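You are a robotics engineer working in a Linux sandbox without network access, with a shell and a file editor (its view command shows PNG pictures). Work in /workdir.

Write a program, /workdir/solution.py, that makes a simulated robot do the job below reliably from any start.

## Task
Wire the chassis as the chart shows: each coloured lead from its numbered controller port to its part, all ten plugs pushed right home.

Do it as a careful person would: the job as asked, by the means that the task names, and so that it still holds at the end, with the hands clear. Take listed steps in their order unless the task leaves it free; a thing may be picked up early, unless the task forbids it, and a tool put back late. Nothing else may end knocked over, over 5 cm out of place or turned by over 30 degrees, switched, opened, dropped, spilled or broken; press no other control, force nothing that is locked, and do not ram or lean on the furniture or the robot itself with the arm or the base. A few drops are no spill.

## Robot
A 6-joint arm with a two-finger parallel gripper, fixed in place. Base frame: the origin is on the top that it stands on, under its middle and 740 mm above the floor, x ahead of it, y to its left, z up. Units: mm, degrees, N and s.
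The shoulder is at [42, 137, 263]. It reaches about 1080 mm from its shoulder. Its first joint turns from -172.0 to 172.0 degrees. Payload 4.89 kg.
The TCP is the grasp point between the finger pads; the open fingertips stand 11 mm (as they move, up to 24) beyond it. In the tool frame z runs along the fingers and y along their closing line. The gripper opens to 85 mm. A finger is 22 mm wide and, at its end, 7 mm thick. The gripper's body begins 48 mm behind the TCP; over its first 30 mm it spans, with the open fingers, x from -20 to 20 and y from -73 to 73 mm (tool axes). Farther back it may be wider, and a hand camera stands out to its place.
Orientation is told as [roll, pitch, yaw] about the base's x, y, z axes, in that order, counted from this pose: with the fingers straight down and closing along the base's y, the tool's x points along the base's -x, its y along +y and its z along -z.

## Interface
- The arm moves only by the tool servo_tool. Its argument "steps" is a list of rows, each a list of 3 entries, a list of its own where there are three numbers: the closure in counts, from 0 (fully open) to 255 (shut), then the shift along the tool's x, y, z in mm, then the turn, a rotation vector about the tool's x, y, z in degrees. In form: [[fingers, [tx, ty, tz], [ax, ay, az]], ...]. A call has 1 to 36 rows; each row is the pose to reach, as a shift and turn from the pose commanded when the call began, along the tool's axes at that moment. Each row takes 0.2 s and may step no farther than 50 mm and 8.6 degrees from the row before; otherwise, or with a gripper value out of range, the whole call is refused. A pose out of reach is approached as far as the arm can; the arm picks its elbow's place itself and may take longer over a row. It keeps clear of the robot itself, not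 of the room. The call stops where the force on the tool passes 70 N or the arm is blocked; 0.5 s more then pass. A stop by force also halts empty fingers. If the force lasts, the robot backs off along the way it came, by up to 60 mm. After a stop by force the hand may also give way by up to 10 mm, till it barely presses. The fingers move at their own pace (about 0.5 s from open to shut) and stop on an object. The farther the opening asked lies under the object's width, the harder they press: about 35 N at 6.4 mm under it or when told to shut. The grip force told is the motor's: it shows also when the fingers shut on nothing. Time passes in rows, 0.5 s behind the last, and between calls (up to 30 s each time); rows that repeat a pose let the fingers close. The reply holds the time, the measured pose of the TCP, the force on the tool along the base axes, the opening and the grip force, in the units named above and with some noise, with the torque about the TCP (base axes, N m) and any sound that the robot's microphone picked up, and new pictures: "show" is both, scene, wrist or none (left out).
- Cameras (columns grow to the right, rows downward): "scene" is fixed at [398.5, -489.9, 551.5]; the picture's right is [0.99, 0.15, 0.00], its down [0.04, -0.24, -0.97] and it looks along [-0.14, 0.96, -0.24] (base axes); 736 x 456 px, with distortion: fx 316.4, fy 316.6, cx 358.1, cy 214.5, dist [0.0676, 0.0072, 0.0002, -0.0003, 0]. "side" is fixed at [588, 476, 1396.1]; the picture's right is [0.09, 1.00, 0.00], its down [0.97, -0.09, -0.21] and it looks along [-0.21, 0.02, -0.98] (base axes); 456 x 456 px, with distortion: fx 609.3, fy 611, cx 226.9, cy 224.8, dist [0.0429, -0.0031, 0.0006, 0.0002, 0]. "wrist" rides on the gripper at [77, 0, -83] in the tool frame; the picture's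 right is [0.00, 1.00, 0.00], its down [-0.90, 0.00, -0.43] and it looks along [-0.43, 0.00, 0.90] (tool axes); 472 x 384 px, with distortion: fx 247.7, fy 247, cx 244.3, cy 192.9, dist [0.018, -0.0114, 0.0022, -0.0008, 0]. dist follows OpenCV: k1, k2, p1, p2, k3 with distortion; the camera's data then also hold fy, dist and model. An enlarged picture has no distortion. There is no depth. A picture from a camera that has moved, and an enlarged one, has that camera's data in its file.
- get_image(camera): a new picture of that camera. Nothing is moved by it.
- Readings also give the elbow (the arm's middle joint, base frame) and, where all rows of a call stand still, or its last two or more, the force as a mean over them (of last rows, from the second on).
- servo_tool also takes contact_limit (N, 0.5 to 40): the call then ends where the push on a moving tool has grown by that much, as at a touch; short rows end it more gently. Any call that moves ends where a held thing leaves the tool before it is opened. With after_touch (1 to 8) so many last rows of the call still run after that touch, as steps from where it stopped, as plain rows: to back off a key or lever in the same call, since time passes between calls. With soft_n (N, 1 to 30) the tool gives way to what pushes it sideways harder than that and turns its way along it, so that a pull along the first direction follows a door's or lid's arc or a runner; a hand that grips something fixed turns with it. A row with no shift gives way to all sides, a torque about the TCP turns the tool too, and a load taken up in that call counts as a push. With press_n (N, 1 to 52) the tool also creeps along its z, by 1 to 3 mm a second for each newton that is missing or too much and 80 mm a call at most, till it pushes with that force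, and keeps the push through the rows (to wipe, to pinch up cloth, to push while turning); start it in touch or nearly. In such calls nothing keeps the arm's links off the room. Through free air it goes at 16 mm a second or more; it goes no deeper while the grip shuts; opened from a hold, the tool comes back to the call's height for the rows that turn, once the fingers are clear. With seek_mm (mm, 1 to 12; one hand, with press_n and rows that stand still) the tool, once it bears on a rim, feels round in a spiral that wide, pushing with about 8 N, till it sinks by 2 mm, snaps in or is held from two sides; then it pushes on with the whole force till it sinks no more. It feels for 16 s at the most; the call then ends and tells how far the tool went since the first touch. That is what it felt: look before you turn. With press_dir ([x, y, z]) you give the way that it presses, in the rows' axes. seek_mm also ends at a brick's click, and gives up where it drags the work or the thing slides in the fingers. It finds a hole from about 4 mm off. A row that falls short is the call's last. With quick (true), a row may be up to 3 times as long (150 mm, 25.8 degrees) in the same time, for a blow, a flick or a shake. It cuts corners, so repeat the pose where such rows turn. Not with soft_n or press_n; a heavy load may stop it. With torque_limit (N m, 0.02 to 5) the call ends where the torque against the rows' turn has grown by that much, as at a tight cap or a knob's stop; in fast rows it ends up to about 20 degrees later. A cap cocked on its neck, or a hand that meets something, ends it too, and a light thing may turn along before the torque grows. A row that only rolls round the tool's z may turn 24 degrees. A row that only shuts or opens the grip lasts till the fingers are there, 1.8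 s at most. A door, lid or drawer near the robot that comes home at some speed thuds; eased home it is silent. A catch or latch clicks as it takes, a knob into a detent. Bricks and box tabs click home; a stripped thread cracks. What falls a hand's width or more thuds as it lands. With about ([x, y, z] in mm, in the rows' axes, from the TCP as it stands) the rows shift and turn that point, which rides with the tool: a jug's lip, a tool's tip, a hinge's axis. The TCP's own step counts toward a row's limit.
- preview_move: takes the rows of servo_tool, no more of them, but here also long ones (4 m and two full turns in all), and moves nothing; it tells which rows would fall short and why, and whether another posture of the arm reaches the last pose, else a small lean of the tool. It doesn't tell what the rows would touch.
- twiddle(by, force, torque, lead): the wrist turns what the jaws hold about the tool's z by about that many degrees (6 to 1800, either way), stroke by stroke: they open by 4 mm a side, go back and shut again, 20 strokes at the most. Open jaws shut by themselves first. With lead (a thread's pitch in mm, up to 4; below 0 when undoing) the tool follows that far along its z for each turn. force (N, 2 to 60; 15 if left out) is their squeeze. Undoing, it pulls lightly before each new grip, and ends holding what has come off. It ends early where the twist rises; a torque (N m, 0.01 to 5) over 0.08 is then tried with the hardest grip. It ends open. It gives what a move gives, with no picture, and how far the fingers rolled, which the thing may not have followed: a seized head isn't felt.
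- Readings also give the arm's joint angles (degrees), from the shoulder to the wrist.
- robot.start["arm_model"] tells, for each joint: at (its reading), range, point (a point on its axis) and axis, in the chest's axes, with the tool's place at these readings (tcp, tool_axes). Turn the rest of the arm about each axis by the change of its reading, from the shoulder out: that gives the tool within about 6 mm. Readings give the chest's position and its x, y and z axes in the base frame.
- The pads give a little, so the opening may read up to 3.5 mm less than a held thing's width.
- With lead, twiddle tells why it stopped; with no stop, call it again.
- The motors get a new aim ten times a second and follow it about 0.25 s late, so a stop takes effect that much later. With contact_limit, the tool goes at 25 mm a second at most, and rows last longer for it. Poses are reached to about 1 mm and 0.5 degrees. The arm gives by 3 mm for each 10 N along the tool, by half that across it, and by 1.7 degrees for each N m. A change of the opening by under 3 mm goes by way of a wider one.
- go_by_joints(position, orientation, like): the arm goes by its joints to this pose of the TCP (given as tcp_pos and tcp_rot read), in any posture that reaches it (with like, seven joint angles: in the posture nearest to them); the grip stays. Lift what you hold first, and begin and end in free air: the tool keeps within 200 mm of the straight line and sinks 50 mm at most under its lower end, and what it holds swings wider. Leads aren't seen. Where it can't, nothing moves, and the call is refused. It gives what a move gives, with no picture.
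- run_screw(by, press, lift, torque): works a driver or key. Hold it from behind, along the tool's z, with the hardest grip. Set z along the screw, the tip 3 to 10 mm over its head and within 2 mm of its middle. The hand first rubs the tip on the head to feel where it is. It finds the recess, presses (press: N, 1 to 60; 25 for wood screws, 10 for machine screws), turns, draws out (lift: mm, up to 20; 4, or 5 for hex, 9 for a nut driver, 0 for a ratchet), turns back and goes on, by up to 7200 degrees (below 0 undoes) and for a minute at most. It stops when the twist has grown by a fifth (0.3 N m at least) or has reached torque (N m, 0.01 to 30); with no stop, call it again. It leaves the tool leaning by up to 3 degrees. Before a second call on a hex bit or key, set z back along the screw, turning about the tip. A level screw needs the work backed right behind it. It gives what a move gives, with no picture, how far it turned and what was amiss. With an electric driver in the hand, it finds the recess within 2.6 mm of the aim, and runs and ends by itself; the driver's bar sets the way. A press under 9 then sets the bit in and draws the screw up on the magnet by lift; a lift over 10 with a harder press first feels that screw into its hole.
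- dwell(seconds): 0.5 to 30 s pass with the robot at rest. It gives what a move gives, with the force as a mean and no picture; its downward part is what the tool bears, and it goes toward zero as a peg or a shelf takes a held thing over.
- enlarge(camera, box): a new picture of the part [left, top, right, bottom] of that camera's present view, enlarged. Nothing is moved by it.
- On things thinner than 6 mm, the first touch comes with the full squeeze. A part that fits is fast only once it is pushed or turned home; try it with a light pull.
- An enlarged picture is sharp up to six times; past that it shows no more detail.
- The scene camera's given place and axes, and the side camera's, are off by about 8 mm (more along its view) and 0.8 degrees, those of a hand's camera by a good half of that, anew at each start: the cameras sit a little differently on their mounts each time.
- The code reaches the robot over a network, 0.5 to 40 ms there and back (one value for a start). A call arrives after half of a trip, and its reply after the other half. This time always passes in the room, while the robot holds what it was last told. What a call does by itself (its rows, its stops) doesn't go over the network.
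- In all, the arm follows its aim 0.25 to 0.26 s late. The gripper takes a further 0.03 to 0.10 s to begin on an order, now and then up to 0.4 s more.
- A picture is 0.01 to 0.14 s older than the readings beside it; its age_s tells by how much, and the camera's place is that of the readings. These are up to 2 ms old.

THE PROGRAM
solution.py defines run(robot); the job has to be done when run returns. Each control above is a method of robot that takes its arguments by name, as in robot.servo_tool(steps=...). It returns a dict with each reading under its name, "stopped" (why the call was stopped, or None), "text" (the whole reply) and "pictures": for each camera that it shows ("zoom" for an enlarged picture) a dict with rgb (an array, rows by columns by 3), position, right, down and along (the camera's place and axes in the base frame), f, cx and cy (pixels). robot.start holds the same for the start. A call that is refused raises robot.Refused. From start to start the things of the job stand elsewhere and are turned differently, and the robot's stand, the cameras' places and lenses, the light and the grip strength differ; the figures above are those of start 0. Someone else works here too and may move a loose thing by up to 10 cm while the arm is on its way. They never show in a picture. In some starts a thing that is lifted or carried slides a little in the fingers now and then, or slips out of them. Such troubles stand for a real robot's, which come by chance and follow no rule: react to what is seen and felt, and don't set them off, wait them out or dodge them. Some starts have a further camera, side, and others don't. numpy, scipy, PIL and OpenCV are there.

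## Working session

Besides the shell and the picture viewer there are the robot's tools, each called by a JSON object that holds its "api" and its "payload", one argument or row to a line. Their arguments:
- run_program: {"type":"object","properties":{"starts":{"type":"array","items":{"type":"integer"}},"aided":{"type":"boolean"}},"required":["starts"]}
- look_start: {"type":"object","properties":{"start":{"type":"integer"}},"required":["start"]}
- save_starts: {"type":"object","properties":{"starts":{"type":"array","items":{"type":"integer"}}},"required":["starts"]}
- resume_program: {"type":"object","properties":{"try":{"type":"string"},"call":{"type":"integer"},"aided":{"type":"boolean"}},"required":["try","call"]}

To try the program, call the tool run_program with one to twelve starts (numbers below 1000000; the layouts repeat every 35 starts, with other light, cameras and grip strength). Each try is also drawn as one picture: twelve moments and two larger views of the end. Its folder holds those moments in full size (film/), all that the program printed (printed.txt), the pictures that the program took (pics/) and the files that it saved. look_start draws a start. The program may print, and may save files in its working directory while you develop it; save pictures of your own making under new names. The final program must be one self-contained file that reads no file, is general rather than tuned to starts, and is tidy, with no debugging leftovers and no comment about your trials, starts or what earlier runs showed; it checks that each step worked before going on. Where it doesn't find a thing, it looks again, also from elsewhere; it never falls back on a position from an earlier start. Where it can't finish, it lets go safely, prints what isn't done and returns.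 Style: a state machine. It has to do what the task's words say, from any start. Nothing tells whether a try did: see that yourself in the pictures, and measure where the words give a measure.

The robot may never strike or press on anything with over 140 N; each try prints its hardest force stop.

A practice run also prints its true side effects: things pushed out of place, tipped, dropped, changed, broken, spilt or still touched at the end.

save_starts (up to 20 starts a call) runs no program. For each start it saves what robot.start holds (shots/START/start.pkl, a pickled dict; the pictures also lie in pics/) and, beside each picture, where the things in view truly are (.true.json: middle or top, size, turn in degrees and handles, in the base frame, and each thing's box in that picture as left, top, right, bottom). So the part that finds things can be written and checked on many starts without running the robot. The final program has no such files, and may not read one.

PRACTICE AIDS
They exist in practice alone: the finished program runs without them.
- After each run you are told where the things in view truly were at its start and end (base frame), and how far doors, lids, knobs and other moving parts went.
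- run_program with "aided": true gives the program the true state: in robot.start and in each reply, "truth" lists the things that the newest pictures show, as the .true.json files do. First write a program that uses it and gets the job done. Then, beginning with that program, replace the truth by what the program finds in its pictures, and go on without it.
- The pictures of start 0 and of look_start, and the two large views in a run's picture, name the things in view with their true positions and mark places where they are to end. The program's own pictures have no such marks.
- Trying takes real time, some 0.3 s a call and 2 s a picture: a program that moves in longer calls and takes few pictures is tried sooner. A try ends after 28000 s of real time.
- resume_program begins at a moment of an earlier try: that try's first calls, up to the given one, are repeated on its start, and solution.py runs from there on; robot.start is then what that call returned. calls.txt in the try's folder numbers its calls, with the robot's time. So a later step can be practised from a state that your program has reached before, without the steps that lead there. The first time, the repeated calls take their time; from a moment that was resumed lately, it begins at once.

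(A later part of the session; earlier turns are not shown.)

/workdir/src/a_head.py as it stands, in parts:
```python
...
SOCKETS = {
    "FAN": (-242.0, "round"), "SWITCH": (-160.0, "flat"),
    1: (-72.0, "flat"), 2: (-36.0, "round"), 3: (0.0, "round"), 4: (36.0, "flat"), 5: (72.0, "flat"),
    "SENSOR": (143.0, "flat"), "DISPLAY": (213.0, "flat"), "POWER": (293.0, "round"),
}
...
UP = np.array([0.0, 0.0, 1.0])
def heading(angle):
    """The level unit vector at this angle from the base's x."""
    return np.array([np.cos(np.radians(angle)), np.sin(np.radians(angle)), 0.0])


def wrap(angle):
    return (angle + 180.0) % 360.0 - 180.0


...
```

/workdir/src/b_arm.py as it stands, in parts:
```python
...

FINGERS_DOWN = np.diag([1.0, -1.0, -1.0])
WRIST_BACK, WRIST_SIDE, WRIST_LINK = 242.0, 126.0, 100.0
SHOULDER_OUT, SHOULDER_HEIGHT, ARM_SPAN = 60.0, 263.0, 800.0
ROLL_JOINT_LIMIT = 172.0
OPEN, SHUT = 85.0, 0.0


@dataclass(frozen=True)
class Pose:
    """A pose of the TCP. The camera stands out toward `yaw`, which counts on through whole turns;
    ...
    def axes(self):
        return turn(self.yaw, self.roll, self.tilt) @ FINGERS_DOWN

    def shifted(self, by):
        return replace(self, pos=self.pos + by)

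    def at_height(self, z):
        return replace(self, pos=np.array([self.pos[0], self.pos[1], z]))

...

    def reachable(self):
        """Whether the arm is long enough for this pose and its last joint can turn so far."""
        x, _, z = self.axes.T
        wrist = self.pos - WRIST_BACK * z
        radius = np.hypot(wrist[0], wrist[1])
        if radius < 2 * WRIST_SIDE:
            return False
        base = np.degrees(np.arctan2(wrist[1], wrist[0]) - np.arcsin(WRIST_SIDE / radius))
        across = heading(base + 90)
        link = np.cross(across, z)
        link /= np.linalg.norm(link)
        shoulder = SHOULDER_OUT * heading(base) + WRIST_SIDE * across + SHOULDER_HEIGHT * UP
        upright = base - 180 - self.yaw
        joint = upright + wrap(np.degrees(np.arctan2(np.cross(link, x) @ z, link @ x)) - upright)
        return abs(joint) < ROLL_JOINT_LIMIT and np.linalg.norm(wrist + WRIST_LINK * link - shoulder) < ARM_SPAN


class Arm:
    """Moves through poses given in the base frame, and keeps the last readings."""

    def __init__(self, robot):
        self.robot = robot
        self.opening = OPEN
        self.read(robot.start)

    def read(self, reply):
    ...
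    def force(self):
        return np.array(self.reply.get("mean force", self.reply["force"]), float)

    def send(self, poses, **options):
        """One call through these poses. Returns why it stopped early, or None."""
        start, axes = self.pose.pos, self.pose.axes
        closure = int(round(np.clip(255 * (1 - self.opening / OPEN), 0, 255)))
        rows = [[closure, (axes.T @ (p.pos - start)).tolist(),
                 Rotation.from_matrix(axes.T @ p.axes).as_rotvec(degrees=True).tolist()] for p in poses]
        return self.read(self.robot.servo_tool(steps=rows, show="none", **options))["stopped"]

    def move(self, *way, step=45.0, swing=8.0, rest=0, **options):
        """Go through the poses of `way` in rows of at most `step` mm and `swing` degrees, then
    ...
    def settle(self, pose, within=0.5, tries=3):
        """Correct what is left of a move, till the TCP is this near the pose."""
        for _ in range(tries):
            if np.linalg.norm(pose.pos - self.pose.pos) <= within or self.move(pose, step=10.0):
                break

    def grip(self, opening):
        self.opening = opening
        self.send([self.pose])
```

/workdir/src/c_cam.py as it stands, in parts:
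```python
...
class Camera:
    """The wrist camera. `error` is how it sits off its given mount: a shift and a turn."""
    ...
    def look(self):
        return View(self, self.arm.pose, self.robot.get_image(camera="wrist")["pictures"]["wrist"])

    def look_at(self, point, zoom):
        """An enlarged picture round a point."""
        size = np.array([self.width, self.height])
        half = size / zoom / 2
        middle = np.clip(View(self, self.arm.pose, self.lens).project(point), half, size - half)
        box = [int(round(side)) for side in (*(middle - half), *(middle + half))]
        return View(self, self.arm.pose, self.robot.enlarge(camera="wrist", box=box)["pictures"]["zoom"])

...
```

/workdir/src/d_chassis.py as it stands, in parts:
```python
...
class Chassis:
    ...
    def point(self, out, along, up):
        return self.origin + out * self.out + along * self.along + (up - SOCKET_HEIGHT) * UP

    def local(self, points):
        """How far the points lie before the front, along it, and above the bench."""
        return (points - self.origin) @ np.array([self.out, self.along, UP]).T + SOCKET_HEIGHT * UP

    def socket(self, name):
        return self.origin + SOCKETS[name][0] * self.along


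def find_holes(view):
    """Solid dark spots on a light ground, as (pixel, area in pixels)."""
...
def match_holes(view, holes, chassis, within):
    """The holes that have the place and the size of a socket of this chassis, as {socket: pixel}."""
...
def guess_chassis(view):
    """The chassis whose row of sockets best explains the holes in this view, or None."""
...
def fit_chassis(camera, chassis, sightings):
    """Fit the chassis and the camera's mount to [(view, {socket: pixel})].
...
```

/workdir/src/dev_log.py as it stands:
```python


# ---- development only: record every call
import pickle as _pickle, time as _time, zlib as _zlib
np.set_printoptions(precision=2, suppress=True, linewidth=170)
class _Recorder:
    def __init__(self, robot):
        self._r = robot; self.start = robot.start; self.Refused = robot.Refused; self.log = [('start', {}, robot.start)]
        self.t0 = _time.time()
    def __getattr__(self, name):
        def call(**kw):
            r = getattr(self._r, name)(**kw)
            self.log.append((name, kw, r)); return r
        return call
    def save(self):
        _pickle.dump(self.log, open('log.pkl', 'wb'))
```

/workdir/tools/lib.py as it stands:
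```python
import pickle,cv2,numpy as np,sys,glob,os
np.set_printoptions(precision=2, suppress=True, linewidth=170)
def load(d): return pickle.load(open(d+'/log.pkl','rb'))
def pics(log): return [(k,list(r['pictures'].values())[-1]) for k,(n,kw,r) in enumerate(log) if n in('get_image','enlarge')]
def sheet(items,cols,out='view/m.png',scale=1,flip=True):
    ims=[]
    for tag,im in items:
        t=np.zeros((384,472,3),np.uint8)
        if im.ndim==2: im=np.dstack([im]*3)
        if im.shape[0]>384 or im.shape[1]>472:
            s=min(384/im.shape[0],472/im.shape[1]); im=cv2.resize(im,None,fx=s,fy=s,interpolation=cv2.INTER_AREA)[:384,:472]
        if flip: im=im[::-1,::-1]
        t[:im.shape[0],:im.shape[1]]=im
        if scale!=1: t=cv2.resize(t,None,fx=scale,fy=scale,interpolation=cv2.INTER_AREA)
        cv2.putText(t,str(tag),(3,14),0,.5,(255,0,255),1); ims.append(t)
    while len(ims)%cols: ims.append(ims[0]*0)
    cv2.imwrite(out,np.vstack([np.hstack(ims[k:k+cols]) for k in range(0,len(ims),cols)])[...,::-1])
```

View /workdir/view/m.png

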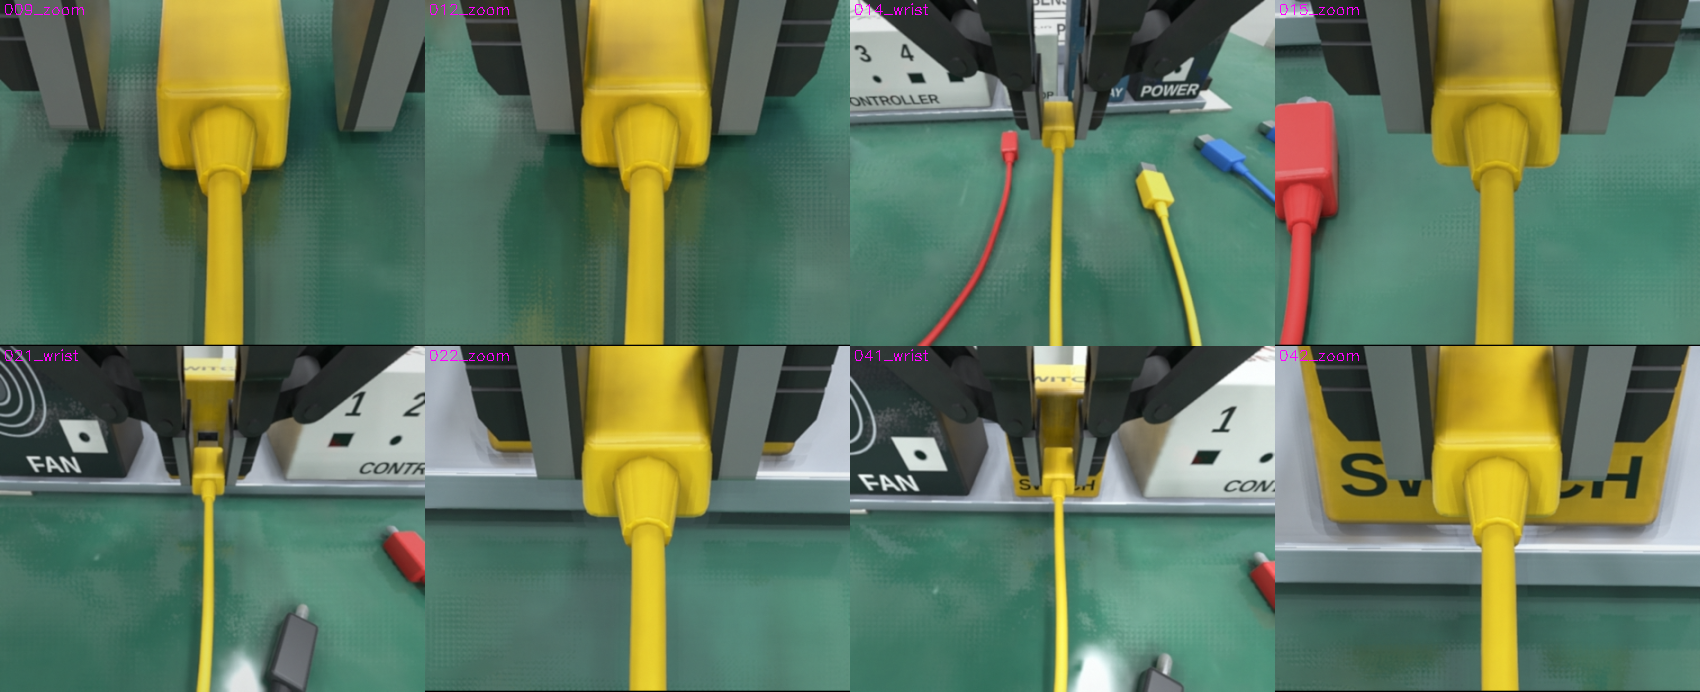

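```bash
cd /workdir; python - <<'E'
s=open('src/b_arm.py').read()
a=s.index('FINGERS_DOWN ='); b=s.index('OPEN, SHUT')
s=s[:a]+'''FINGERS_DOWN = np.diag([1.0, -1.0, -1.0])
ARM_ROOT = np.array([60.0, 0.0, 263.0])
SHOULDER_SIDE, UPPER_ARM, FOREARM = 138.0, 425.0, 392.0
WRIST_BACK, WRIST_SIDE, WRIST_LINK = 242.0, 134.0, 100.0
ROLL_JOINT_LIMIT = 170.0
ELBOW_LIMIT = -72.0  # a wall stands close behind the robot
'''+s[b:]
a=s.index('    def reachable'); b=s.index('class Arm')
s=s[:a]+'''    def posture(self):
        """The elbow's x and the last joint's angle in this pose; None where it is out of reach."""
        x, _, z = self.axes.T
        wrist = self.pos - WRIST_BACK * z - ARM_ROOT
        radius = np.hypot(wrist[0], wrist[1])
        if radius < 1.3 * WRIST_SIDE:
            return None
        base = np.degrees(np.arctan2(wrist[1], wrist[0]) - np.arcsin(WRIST_SIDE / radius))
        ahead, across = heading(base), heading(base + 90)
        link = np.cross(across, z)
        link /= np.linalg.norm(link)
        out, up = (wrist + WRIST_LINK * link) @ ahead, (wrist + WRIST_LINK * link)[2]
        span = np.hypot(out, up)
        if not 130 < span < UPPER_ARM + FOREARM - 15:
            return None
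        lean = np.arctan2(out, up) - np.arccos((UPPER_ARM ** 2 + span ** 2 - FOREARM ** 2) / (2 * UPPER_ARM * span))
        elbow = ARM_ROOT + SHOULDER_SIDE * across + UPPER_ARM * np.sin(lean) * ahead
        upright = base - 180 - self.yaw
        return elbow[0], upright + wrap(np.degrees(np.arctan2(np.cross(link, x) @ z, link @ x)) - upright)

    def reachable(self):
        posture = self.posture()
        return posture is not None and posture[0] > ELBOW_LIMIT and abs(posture[1]) < ROLL_JOINT_LIMIT


'''+s[b:]
open('src/b_arm.py','w').write(s)
E
cat > /tmp/a.py <<'E'
import sys; sys.path.insert(0,'/workdir/tools')
from lib import *
exec(open('/workdir/src/a_head.py').read()+open('/workdir/src/b_arm.py').read())
def top(j):
    a,b=np.radians(j[0]),np.radians(j[1])
    h=np.array([np.cos(a),np.sin(a),0]); ac=np.array([-np.sin(a),np.cos(a),0])
    return np.array([60,0,263])+138*ac+425*(np.sin(b)*h+np.cos(b)*np.array([0,0,1]))
class R: pass
err=[]
for s in (1,4,6,8,15,17,28):
    log=load(f'/workdir/runs/009_start{s}')
    for n,kw,r in log:
        if 'joint angles' in r:
            R.start=r; a=Arm(R); p=a.pose.posture()
            if p: err.append((p[0]-top(r['joint angles'])[0],p[1]-r['joint angles'][-1]))
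            else: print('none',r['joint angles'])
err=np.array(err); print(err.mean(0),np.abs(err).max(0))
# workspace map for the grasp pose and the way between
for tilt,z in [(20,28),(10,28),(20,95),(10,95),(15,130),(25,130),(15,200)]:
    print('tilt',tilt,'z',z)
    for y in (100,150,200,250,300,350,400):
        print(y,[ (lambda p: int(p[0]) if p else None)(Pose(np.array([x,y,z*1.]),0,tilt).posture()) for x in (230,260,290,320,350,400)],end=' | ')
    print()
E
python /tmp/a.py
```

```text
[-0.04  0.  ] [1.35 0.13]
tilt 20 z 28
100 [169, 180, 192, 204, 218, 241] | 150 [152, 165, 179, 193, 208, 232] | 200 [139, 154, 169, 184, 199, 224] | 250 [131, 146, 161, 177, 192, 218] | 300 [124, 140, 155, 171, 187, 213] | 350 [120, 135, 151, 167, 182, 208] | 400 [117, 132, 148, 163, 179, 205] | 
tilt 10 z 28
100 [None, None, 189, 198, 208, 228] | 150 [None, 161, 171, 183, 195, 218] | 200 [131, 144, 157, 171, 185, 208] | 250 [117, 131, 146, 161, 176, 201] | 300 [108, 123, 138, 153, 169, 194] | 350 [101, 116, 132, 147, 163, 189] | 400 [96, 112, 128, 143, 159, 185] | 
tilt 20 z 95
100 [2, 39, 71, 100, 125, 165] | 150 [6, 39, 69, 96, 121, 159] | 200 [18, 46, 72, 97, 120, 157] | 250 [32, 55, 78, 101, 122, 157] | 300 [45, 65, 86, 106, 126, 159] | 350 [57, 75, 93, 112, 130, 162] | 400 [66, 82, 100, 117, 135, 165] | 
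tilt 10 z 95
100 [None, -6, 33, 66, 95, 137] | 150 [-41, -1, 33, 63, 91, 132] | 200 [-18, 12, 40, 67, 92, 130] | 250 [3, 27, 50, 73, 95, 131] | 300 [21, 40, 60, 80, 101, 134] | 350 [34, 51, 69, 88, 106, 137] | 400 [44, 60, 77, 94, 111, 141] | 
tilt 15 z 130
100 [-91, -44, -3, 31, 63, 111] | 150 [-80, -38, -1, 31, 61, 108] | 200 [-56, -22, 8, 37, 65, 108] | 250 [-29, -3, 22, 48, 73, 112] | 300 [-5, 15, 37, 60, 82, 118] | 350 [14, 32, 51, 71, 91, 125] | 400 [30, 46, 64, 82, 100, 131] | 
tilt 25 z 130
100 [-25, 12, 46, 77, 105, 148] | 150 [-21, 13, 45, 74, 102, 144] | 200 [-8, 21, 50, 77, 103, 144] | 250 [8, 34, 59, 84, 107, 146] | 300 [26, 48, 70, 92, 114, 149] | 350 [41, 61, 80, 100, 120, 154] | 400 [55, 72, 90, 109, 128, 159] | 
tilt 15 z 200
100 [-159, -117, -78, -40, -5, 48] | 150 [-153, -113, -75, -39, -5, 47] | 200 [-128, -94, -61, -28, 2, 51] | 250 [-96, -68, -40, -12, 15, 60] | 300 [-64, -41, -18, 6, 30, 71] | 350 [-36, -16, 3, 24, 46, 83] | 400 [-11, 4, 23, 41, 61, 95] | 
```

```bash
cd /workdir; cat > src/exp2.py <<'E'

@dataclass(frozen=True)
class Hold:
    flipped: bool
    lean: float
    centre: np.ndarray
    def pose(self, centre, yaw, pitch=0.0):
        lean = self.lean + pitch
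        pose = Pose(np.zeros(3), yaw - 180, -lean) if self.flipped else Pose(np.zeros(3), yaw, lean)
        return pose.shifted(centre - pose.axes @ self.centre)

def make_hold(flipped, lean, along, low):
    t=np.radians(lean)
    tip=np.array([along,0,low+11*np.sin(t)-7])
    tcp=tip+24*np.array([np.sin(t),0,np.cos(t)])
    p=Pose(np.zeros(3),-180,-lean) if flipped else Pose(np.zeros(3),0,lean)
    return Hold(flipped,lean,p.axes.T@(-tcp))

STD=('time','tcp_','force','torque','grip_','grasp_','joint','elbow','chest','stops so','hardest','mean force')
def extra(r): return ' | '.join(l for l in r['text'].split('\n') if not l.startswith(STD) and 'true' not in l[:12])[:400]

def run(robot):
    robot=_Recorder(robot)
    try:
        arm=Arm(robot); cam=Camera(robot,arm)
        seed=int(abs(arm.pose.pos[0]*10))%1000; rng=np.random.default_rng(seed)
        p=Pose(np.array([340.,500,170]),0,35)
        a=arm.pose.pos-ARM_ROOT; th=np.degrees(np.arctan2(a[1],a[0]))
        w=ARM_ROOT+560*heading(th-np.clip(th-60,-10,10)); w[2]=max(arm.pose.pos[2],340)
        print(arm.move(arm.pose.at_height(w[2]),replace(arm.pose,pos=w),replace(p.at_height(330),yaw=-90,tilt=0),p,rest=1))
        v=cam.look(); ch=guess_chassis(v)
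        H=[(v,find_holes(v))]
        for al,z,yaw,tilt,roll in [(200,100,25,42,0),(40,105,0,35,-25),(0,80,0,22,0),(-40,105,0,35,25),(-170,100,-28,42,0)]:
            arm.move(Pose(ch.point(75,al,z),ch.yaw+yaw,tilt,roll),rest=1)
            v=cam.look(); H.append((v,find_holes(v)))
            for w in (14,4):
                S=[(v,match_holes(v,h,ch,w)) for v,h in H]; ch,e=fit_chassis(cam,ch,S)
        print([len(s[1]) for s in S],ch.origin,round(ch.yaw,2),round(e,2),cam.error)
        jobs=[('blue',5,190),('red',3,-60),('black','FAN',-150),('white','SENSOR',-250),('yellow','SWITCH',130)]
        for k,(colour,name,al) in enumerate(jobs):
            arm.move(arm.pose.at_height(130))
            q=Pose(ch.point(200,al+30,200),ch.yaw-3,15); arm.move(q,rest=1); cam.look()
            T=[t for t in robot.log[-1][2]['truth'] if t['name']==colour+' plug']
            if not T: print('not seen',colour); continue
            T.sort(key=lambda t:t['centre'][1]*(-1 if colour=='white' else 1)); t=T[0]
            print('==',colour,name,t['centre'],t['yaw'],t['tilt'])
            phi=wrap(t['yaw']-90); c=np.array(t['centre'])+1.5*heading(phi)
            flat=SOCKETS[name][1]=='flat'; W=17 if flat else 14; L=13 if flat else 10
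            flipped=bool((k+seed)%2); lean=[15,10,20][(k+seed//2)%3]; low=[1.5,4.5][(k+seed//6)%2]
            if c[0]<275: lean=20; flipped=False
            h=make_hold(flipped,lean,1.0,low)
            if not h.pose(c,phi).reachable(): flipped=True; h=make_hold(flipped,lean,1.0,low)
            g=h.pose(c,phi); arm.opening=W+7
            arm.move(g.at_height(130),g.at_height(g.pos[2]+25)); s=arm.move(g,step=8,contact_limit=6); arm.settle(g)
            arm.grip(0); arm.send([arm.pose]*2)
            print('flipped',flipped,'lean',lean,'low',low,'stop',s,'width',arm.width)
            h=replace(h,centre=arm.pose.axes.T@(c-arm.pose.pos)*[1,0,1])
            mid=lambda: arm.pose.pos+arm.pose.axes@h.centre
            cam.look_at(mid(),3.5)
            sock=ch.socket(name)
            arm.move(arm.pose.at_height(arm.pose.pos[2]+70),h.pose(sock+ch.out*110+UP*28,ch.yaw),step=35,rest=1)
            cam.look_at(mid(),3.5)
            ang=rng.uniform(0,360); r=[0,1.5,2.5,3.5][(k+seed//3)%4]; off=r*(np.cos(np.radians(ang))*ch.along+np.sin(np.radians(ang))*UP)
            at=lambda d: h.pose(sock+ch.out*(14+d)+off,ch.yaw)
            arm.move(at(L+25).shifted(UP*28),at(L+25),at(L+5),step=25); arm.settle(at(L+5)); arm.send([arm.pose])
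            cam.look_at(mid(),3.5)
            gap=lambda: (ch.local(mid())-[14,SOCKETS[name][0],48]).round(1)
            s=arm.move(at(-2),step=2.5,contact_limit=5); print(' off',off[1:],'->',gap(),arm.force,extra(arm.reply))
            d=(arm.pose.axes.T@-ch.out).tolist()
            if gap()[0]>L-3:
                cam.look_at(mid(),3.5)
                t0=arm.reply['time']; arm.send([arm.pose]*3,press_n=20,press_dir=d,seek_mm=5); print(' seek',round(arm.reply['time']-t0,1),gap(),arm.force,extra(arm.reply))
            else:
                t0=arm.reply['time']; arm.send([arm.pose]*8,press_n=20,press_dir=d); print(' press',round(arm.reply['time']-t0,1),gap(),arm.force,extra(arm.reply))
            cam.look_at(mid(),3.5)
            ok=gap()[0]<3
            if ok:
                s=arm.move(arm.pose.shifted(ch.out*1.5),step=1); print(' relax',gap(),arm.force)
                for _ in range(2):
                    s=arm.move(arm.pose.shifted(ch.out*0.7),step=1,rest=2); print(' pull',gap(),arm.force,extra(arm.reply)[:80])
                    if arm.force@ch.out<-3: break
            else:
                arm.move(arm.pose.shifted(ch.out*40),h.pose(ch.point(90,SOCKETS[name][0],12),ch.yaw),step=20)
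            arm.grip(W+5); arm.move(arm.pose.shifted(UP*50),rest=1); cam.look()
            print(' truth',[(t['centre'],t['yaw'],t['tilt']) for t in robot.log[-1][2]['truth'] if t['name']==colour+' plug'])
        print(round(_time.time()-robot.t0))
    finally: robot.save()
E
cat src/a_head.py src/b_arm.py src/c_cam.py src/d_chassis.py src/dev_log.py src/exp2.py > solution.py
```

```text
(no output)
```

{"api": "run_program", "payload": {
  "starts": [22,0,13],
  "aided": true
}}

```text
start 22: the program ran to its end; ended at 170 s after 148 calls; force stops 0; side effects: none; picture: runs/011_start22/film.png
truly, at the start (base frame, mm): yellow lead middle [417.0, 670.0, 3.0]; yellow plug middle [326.0, 659.0, 7.0], turned 75.0 degrees; yellow plug middle [344.0, 726.0, 7.0], turned 75.0 degrees; black lead middle [374.0, 441.0, 3.0]; black plug middle [270.0, 389.0, 7.0], turned 88.0 degrees; black plug middle [274.0, 499.0, 7.0], turned 88.0 degrees; red lead middle [403.0, 508.0, 4.0]; red plug middle [293.0, 423.0, 7.0], turned 92.0 degrees; red plug middle [286.0, 583.0, 7.0], turned 93.0 degrees; white lead middle [451.0, 189.0, 3.0]; white plug middle [359.0, 167.0, 7.0], turned 82.0 degrees; white plug middle [369.0, 236.0, 7.0], turned 82.0 degrees; blue lead middle [395.0, 805.0, 3.0]; blue plug middle [291.0, 814.0, 7.0], turned 62.0 degrees; blue plug middle [328.0, 885.0, 7.0], turned 63.0 degrees; wiring chart middle [-72.0, 531.0, 133.0], turned 89.0 degrees
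truly, at the end (base frame, mm): yellow lead middle [334.0, 422.0, 28.0]; yellow plug middle [228.0, 339.0, 49.0], turned 91.0 degrees; yellow plug middle [364.0, 564.0, 10.0], turned -1.0 degrees; black lead middle [338.0, 342.0, 16.0]; black plug middle [230.0, 256.0, 49.0], turned 90.0 degrees; black plug middle [278.0, 483.0, 7.0], turned 46.0 degrees; red lead middle [363.0, 508.0, 12.0]; red plug middle [229.0, 498.0, 49.0], turned 91.0 degrees; red plug middle [278.0, 571.0, 7.0], turned 73.0 degrees; white lead middle [339.0, 574.0, 27.0]; white plug middle [387.0, 438.0, 9.0], turned -151.0 degrees; white plug middle [228.0, 641.0, 48.0], turned 90.0 degrees; blue lead middle [357.0, 576.0, 17.0]; blue plug middle [228.0, 570.0, 48.0], turned 90.0 degrees; blue plug middle [386.0, 701.0, 7.0], turned 5.0 degrees; wiring chart middle [-72.0, 531.0, 133.0], turned 89.0 degrees
pose now lies on the row's line, as far along as the tool got
 seek 4.4 [1.6 0.7 0.8] [ 9.07  1.7  -1.35] the tool went since the first touch: [-7.2, 1.5, 1.0] | heard: snap | stopped in row 3: it sank and bears again, or is held from two sides; the commanded pose is now the measured one
 relax [1.7 0.7 0.7] [-3.  -0.7  1. ]
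 pull [1.7 0.7 0.7] [-5.52 -0.11  1.02] 
 truth [([229.0, 498.0, 49.0], 91.0, 88), ([287.0, 584.0, 7.0], 103.0, 90)]
== black FAN [270.0, 389.0, 7.0] 88.0 90
flipped False lean 20 low 4.5 stop None width 14.2
 off [-1.21 -0.88] -> [ 7.9  0.2 -0.5] [-0.3 -0.2  1. ] stopped in row 5: the force on the tool changed by as much as was asked; the commanded pose now lies on the row's line, as far along as the tool got
 seek 4.4 [1.3 0.3 1.7] [9.28 0.69 0.64] the tool went since the first touch: [-7.3, -0.2, 2.3] | heard: snap | stopped in row 3: it sank and bears again, or is held from two sides; the commanded pose is now the measured one
 relax [1.3 0.3 1.7] [-3.   0.   0.8]
 pull [1.3 0.3 1.6] [-5.2  -0.51  1.52] 
 truth [([230.0, 256.0, 49.0], 90.0, 87), ([278.0, 483.0, 7.0], 46.0, 90)]
== white SENSOR [369.0, 236.0, 7.0] 82.0 90
flipped False lean 10 low 1.5 stop None width 17.2
 off [ 2.43 -0.57] -> [12.7  2.7 -0.8] [ 0.6 -0.1 -0.4] stopped in row 5: the force on the tool changed by as much as was asked; the commanded pose now lies on the row's line, as far along as the tool got
 seek 5.4 [-0.1 -0.1  0. ] [ 8.37 -0.35  0.37] the tool went since the first touch: [-13.5, -2.6, 1.1] | heard: snap | stopped in row 3: it sank and bears again, or is held from two sides; the commanded pose is now the measured one
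 relax [-0.  -0.1  0. ] [-3.6 -0.4  0.9]
 pull [ 0.  -0.1 -0.1] [-4.99 -1.13  0.97] 
 truth [([414.0, 487.0, 8.0], 180.0, 88), ([227.0, 641.0, 48.0], 90.0, 89)]
== yellow SWITCH [326.0, 659.0, 7.0] 75.0 90
flipped True lean 20 low 4.5 stop None width 17.3
 off [1.16 3.3 ] -> [12.9  1.5  3.3] [ 1.  -0.5 -0.4] stopped in row 5: the force on the tool changed by as much as was asked; the commanded pose now lies on the row's line, as far along as the tool got
 seek 5.0 [0.3 0.1 2.3] [ 8.87 -0.18 -0.06] the tool went since the first touch: [-14.4, -1.4, -0.4] | heard: snap | stopped in row 3: it sank and bears again, or is held from two sides; the commanded pose is now the measured one
 relax [0.4 0.2 2.2] [-4.3 -1.   1.4]
 pull [0.4 0.2 2.2] [-5.14 -0.02  1.26] 
 truth [([228.0, 339.0, 49.0], 91.0, 88), ([364.0, 564.0, 10.0], -1.0, 78)]
340

start 0: the program ran to its end; ended at 188 s after 158 calls; force stops 0; side effects: none; picture: runs/011_start0/film.png
truly, at the start (base frame, mm): yellow lead middle [416.0, 686.0, 3.0]; yellow plug middle [329.0, 658.0, 7.0], turned 85.0 degrees; yellow plug middle [334.0, 728.0, 7.0], turned 85.0 degrees; black lead middle [445.0, 373.0, 3.0]; black plug middle [329.0, 375.0, 7.0], turned 61.0 degrees; black plug middle [383.0, 471.0, 7.0], turned 61.0 degrees; red lead middle [386.0, 528.0, 3.0]; red plug middle [278.0, 460.0, 7.0], turned 92.0 degrees; red plug middle [272.0, 620.0, 7.0], turned 92.0 degrees; white lead middle [427.0, 197.0, 3.0]; white plug middle [349.0, 145.0, 7.0], turned 102.0 degrees; white plug middle [333.0, 213.0, 7.0], turned 102.0 degrees; blue lead middle [383.0, 866.0, 3.0]; blue plug middle [298.0, 805.0, 7.0], turned 103.0 degrees; blue plug middle [281.0, 884.0, 7.0], turned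 103.0 degrees
truly, at the end (base frame, mm): yellow lead middle [328.0, 431.0, 29.0]; yellow plug middle [227.0, 339.0, 49.0], turned 92.0 degrees; yellow plug middle [365.0, 575.0, 9.0], turned -4.0 degrees; black lead middle [362.0, 324.0, 17.0]; black plug middle [229.0, 256.0, 49.0], turned 90.0 degrees; black plug middle [358.0, 482.0, 7.0], turned 22.0 degrees; red lead middle [353.0, 510.0, 12.0]; red plug middle [228.0, 498.0, 49.0], turned 90.0 degrees; red plug middle [269.0, 601.0, 7.0], turned 58.0 degrees; white lead middle [339.0, 583.0, 27.0]; white plug middle [386.0, 451.0, 10.0], turned -150.0 degrees; white plug middle [226.0, 641.0, 48.0], turned 90.0 degrees; blue lead middle [353.0, 579.0, 17.0]; blue plug middle [227.0, 570.0, 49.0], turned 90.0 degrees; blue plug middle [368.0, 705.0, 7.0], turned 12.0 degrees; wiring chart middle [-83.0, 567.0, 133.0], turned 90.0 degrees
's line, as far along as the tool got
 seek 4.8 [ 2.7 -0.   1.4] [ 8.27 -0.14 -0.59] the tool went since the first touch: [-10.7, 1.1, -0.4] | heard: snap | stopped in row 3: it sank and bears again, or is held from two sides; the commanded pose is now the measured one
 relax [ 2.7 -0.   1.3] [-2.5  0.1 -0.2]
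 pull [ 2.7 -0.   1.2] [-5.14 -1.02  0.63] 
 truth [([228.0, 498.0, 49.0], 90.0, 88), ([272.0, 620.0, 7.0], 92.0, 90)]
== black FAN [329.0, 375.0, 7.0] 61.0 90
flipped True lean 10 low 1.5 stop stopped in row 4: the force on the tool changed by as much as was asked; the commanded pose now lies on the row's line, as far along as the tool got width 14.2
 off [-2.62  2.32] -> [11.2 -2.6  2.5] [ 2.  -0.2 -0.4] stopped in row 5: the force on the tool changed by as much as was asked; the commanded pose now lies on the row's line, as far along as the tool got
 seek 4.9 [2.3 0.  1.2] [ 8.2   0.17 -0.34] the tool went since the first touch: [-10.0, 2.5, -1.1] | heard: snap | stopped in row 3: it sank and bears again, or is held from two sides; the commanded pose is now the measured one
 relax [2.3 0.  1.1] [-3.1 -0.2  0.6]
 pull [2.4 0.  1.1] [-5.21  0.14 -1.77] 
 truth [([229.0, 256.0, 49.0], 90.0, 87), ([357.0, 487.0, 8.0], 32.0, 88)]
== white SENSOR [333.0, 213.0, 7.0] 102.0 90
flipped True lean 20 low 4.5 stop None width 17.1
 off [-0. -0.] -> [ 5.1  0.  -0.6] [-0.7  0.5 -1.5] stopped in row 7: the force on the tool changed by as much as was asked; the commanded pose now lies on the row's line, as far along as the tool got
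 press 2.1 [-0.4 -0.1 -0.2] [13.    0.77 -2.79] heard: snap
 relax [-0.3 -0.1 -0.1] [14.3  0.3 -3.3]
 pull [-0.4 -0.1 -0.2] [12.34  0.28 -2.63] 
 pull [-0.3 -0.2 -0.3] [ 9.64  2.52 -2.6 ] 
 truth [([416.0, 476.0, 7.0], -172.0, 90), ([226.0, 641.0, 48.0], 90.0, 90)]
== yellow SWITCH [329.0, 658.0, 7.0] 85.0 90
flipped True lean 15 low 1.5 stop None width 16.8
 off [-0.98  1.13] -> [11.4 -0.3  0.5] [ 0.6  2.  -2.8] stopped in row 5: the force on the tool changed by as much as was asked; the commanded pose now lies on the row's line, as far along as the tool got
 seek 3.9 [1.1 0.2 0.9] [ 6.24  0.83 -1.45] the tool went since the first touch: [-9.3, 0.5, 0.6] | heard: snap | stopped in row 3: it sank and bears again, or is held from two sides; the commanded pose is now the measured one
 relax [1.1 0.2 0.8] [-2.4 -0.6  0. ]
 pull [1.1 0.3 0.7] [-5.72 -0.32  1.57] 
 truth [([227.0, 339.0, 49.0], 92.0, 89), ([365.0, 575.0, 9.0], -4.0, 81)]
377

start 13: the program ran to its end; ended at 180 s after 156 calls; force stops 0; side effects: ch blue lead is still touched; picture: runs/011_start13/film.png
truly, at the start (base frame, mm): yellow lead middle [371.0, 596.0, 3.0]; yellow plug middle [284.0, 565.0, 7.0], turned 87.0 degrees; yellow plug middle [287.0, 635.0, 7.0], turned 87.0 degrees; black lead middle [394.0, 344.0, 3.0]; black plug middle [311.0, 263.0, 7.0], turned 106.0 degrees; black plug middle [281.0, 369.0, 7.0], turned 106.0 degrees; red lead middle [399.0, 527.0, 4.0]; red plug middle [290.0, 440.0, 7.0], turned 93.0 degrees; red plug middle [282.0, 600.0, 7.0], turned 93.0 degrees; white lead middle [421.0, 193.0, 3.0]; white plug middle [337.0, 151.0, 7.0], turned 95.0 degrees; white plug middle [331.0, 221.0, 7.0], turned 95.0 degrees; blue lead middle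 [397.0, 807.0, 3.0]; blue plug middle [310.0, 750.0, 7.0], turned 100.0 degrees; blue plug middle [295.0, 829.0, 7.0], turned 100.0 degrees; wiring chart middle [-22.0, 455.0, 133.0], turned 91.0 degrees
truly, at the end (base frame, mm): yellow lead middle [330.0, 401.0, 26.0]; yellow plug middle [227.0, 338.0, 48.0], turned 90.0 degrees; yellow plug middle [291.0, 508.0, 7.0], turned 52.0 degrees; black lead middle [350.0, 299.0, 17.0]; black plug middle [230.0, 256.0, 49.0], turned 89.0 degrees; black plug middle [273.0, 369.0, 7.0], turned 88.0 degrees; red lead middle [346.0, 497.0, 13.0]; red plug middle [230.0, 497.0, 48.0], turned 86.0 degrees; red plug middle [333.0, 424.0, 8.0], turned 179.0 degrees; white lead middle [349.0, 593.0, 21.0]; white plug middle [400.0, 463.0, 7.0], turned -160.0 degrees; white plug middle [228.0, 641.0, 49.0], turned 90.0 degrees; blue lead middle [257.0, 386.0, 73.0]; blue plug middle [270.0, 427.0, 16.0], turned -30.0 degrees; blue plug middle [319.0, 476.0, 21.0], turned -17.0 degrees; wiring chart middle [-22.0, 455.0, 133.0], turned 91.0 degrees
pped in row 4: the force on the tool changed by as much as was asked; the commanded pose now lies on the row's line, as far along as the tool got
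 seek 3.5 [ 2.3 -0.1  1.5] [ 8.72  1.65 -0.55] the tool went since the first touch: [-7.6, 0.9, 1.1] | heard: snap | stopped in row 3: it sank and bears again, or is held from two sides; the commanded pose is now the measured one
 relax [ 2.3 -0.1  1.5] [-2.7 -0.2 -2.2]
 pull [ 2.3 -0.1  1.5] [-2.21 -0.82 -2.05] 
 pull [ 2.3 -0.   1.4] [-6.3  -0.3  -2.07] 
 truth [([230.0, 498.0, 49.0], 91.0, 87), ([282.0, 601.0, 7.0], 99.0, 90)]
== black FAN [311.0, 263.0, 7.0] 106.0 90
flipped True lean 20 low 1.5 stop None width 14.1
 off [ 2.42 -0.65] -> [10.1  0.6  0. ] [ 1.3 -6.6  1.5] stopped in row 5: the force on the tool changed by as much as was asked; the commanded pose now lies on the row's line, as far along as the tool got
 seek 3.4 [ 1.9 -0.6  1.6] [ 9.65 -3.75  0.91] the tool went since the first touch: [-8.5, -2.1, 2.2] | heard: snap | stopped in row 3: it sank and bears again, or is held from two sides; the commanded pose is now the measured one
 relax [ 2.  -0.6  1.5] [-3.3  1.1  0.8]
 pull [ 2.  -0.6  1.4] [-5.23  0.39  1.92] 
 truth [([230.0, 256.0, 49.0], 89.0, 87), ([280.0, 367.0, 7.0], 91.0, 90)]
== white SENSOR [331.0, 221.0, 7.0] 95.0 90
flipped True lean 15 low 4.5 stop None width 16.9
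 off [-0.18  3.5 ] -> [12.2 -0.8  2.7] [ 0.8  1.4 -2. ] stopped in row 5: the force on the tool changed by as much as was asked; the commanded pose now lies on the row's line, as far along as the tool got
 seek 3.8 [0.6 0.2 2.4] [ 8.21  0.24 -1.16] the tool went since the first touch: [-12.3, 0.6, 0.4] | heard: snap | stopped in row 3: it sank and bears again, or is held from two sides; the commanded pose is now the measured one
 relax [0.6 0.2 2.3] [-1.2 -1.7  0.6]
 pull [0.7 0.3 2.2] [-5.6  -0.94  1.31] 
 truth [([410.0, 488.0, 7.0], -177.0, 89), ([228.0, 641.0, 49.0], 90.0, 88)]
== yellow SWITCH [284.0, 565.0, 7.0] 87.0 90
flipped True lean 10 low 1.5 stop None width 17.0
 off [ 0. -0.] -> [8.3 0.3 0.3] [-1.4  0.9  0.1] stopped in row 6: the force on the tool changed by as much as was asked; the commanded pose now lies on the row's line, as far along as the tool got
 press 2.1 [0.  0.2 0.9] [13.43 -3.51  0.17] heard: snap
 relax [0.1 0.2 0.8] [16.7 -3.7 -1.3]
 pull [0.  0.3 0.7] [14.48 -4.72 -0.34] 
 pull [0.  0.4 0.7] [10.93 -6.53  3.86] 
 truth [([227.0, 338.0, 48.0], 90.0, 90), ([291.0, 508.0, 7.0], 52.0, 90)]
352
```

```bash
cd /workdir; grep -h -E "^==|flipped|seek|press|truth|not seen" runs/011_start13/printed.txt | cut -c1-210 | head -12; for s in 0 22; do grep -h -E "^==|flipped|seek|press" runs/011_start$s/printed.txt | cut -c1-150 | head -6; done; cat > /tmp/a.py <<'E'
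import sys; sys.path.insert(0,'tools')
from lib import *
log=load('runs/011_start0'); P=pics(log)
sheet([(k,p['rgb']) for k,p in P[6:]][:24],6,scale=.66)
E
python /tmp/a.py
```

```text
== blue 5 [310.0, 750.0, 7.0] 100.0 90
flipped True lean 15 low 1.5 stop None width 17.0
 press 2.2 [ 0.6 -0.1  0.9] [15.08 -0.88 -2.77] heard: snap
 truth [([227.0, 570.0, 48.0], 90.0, 89), ([325.0, 768.0, 7.0], 27.0, 90)]
== red 3 [290.0, 440.0, 7.0] 93.0 90
flipped False lean 10 low 4.5 stop None width 14.1
 seek 3.5 [ 2.3 -0.1  1.5] [ 8.72  1.65 -0.55] the tool went since the first touch: [-7.6, 0.9, 1.1] | heard: snap | stopped in row 3: it sank and bears again, or is held from two sides; the commanded pose is n
 truth [([230.0, 498.0, 49.0], 91.0, 87), ([282.0, 601.0, 7.0], 99.0, 90)]
== black FAN [311.0, 263.0, 7.0] 106.0 90
flipped True lean 20 low 1.5 stop None width 14.1
 seek 3.4 [ 1.9 -0.6  1.6] [ 9.65 -3.75  0.91] the tool went since the first touch: [-8.5, -2.1, 2.2] | heard: snap | stopped in row 3: it sank and bears again, or is held from two sides; the commanded pose is 
 truth [([230.0, 256.0, 49.0], 89.0, 87), ([280.0, 367.0, 7.0], 91.0, 90)]
== blue 5 [298.0, 805.0, 7.0] 103.0 90
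flipped True lean 20 low 1.5 stop None width 17.2
 seek 4.9 [-0.3  0.2  1.2] [6.83 1.4  1.62] the tool went since the first touch: [-10.1, 0.4, 2.1] | heard: snap | stopped in row 3: it sank and bears
== red 3 [278.0, 460.0, 7.0] 92.0 90
flipped False lean 15 low 4.5 stop None width 14.3
 seek 4.8 [ 2.7 -0.   1.4] [ 8.27 -0.14 -0.59] the tool went since the first touch: [-10.7, 1.1, -0.4] | heard: snap | stopped in row 3: it sank and b
== blue 5 [291.0, 814.0, 7.0] 62.0 90
flipped True lean 10 low 4.5 stop None width 16.8
 seek 4.9 [-0.8  0.1  0.7] [8.43 0.14 0.5 ] the tool went since the first touch: [-13.6, 2.4, 2.5] | heard: snap | stopped in row 3: it sank and bears
== red 3 [293.0, 423.0, 7.0] 92.0 90
flipped False lean 20 low 1.5 stop None width 13.7
 seek 4.4 [1.6 0.7 0.8] [ 9.07  1.7  -1.35] the tool went since the first touch: [-7.2, 1.5, 1.0] | heard: snap | stopped in row 3: it sank and bears 
```

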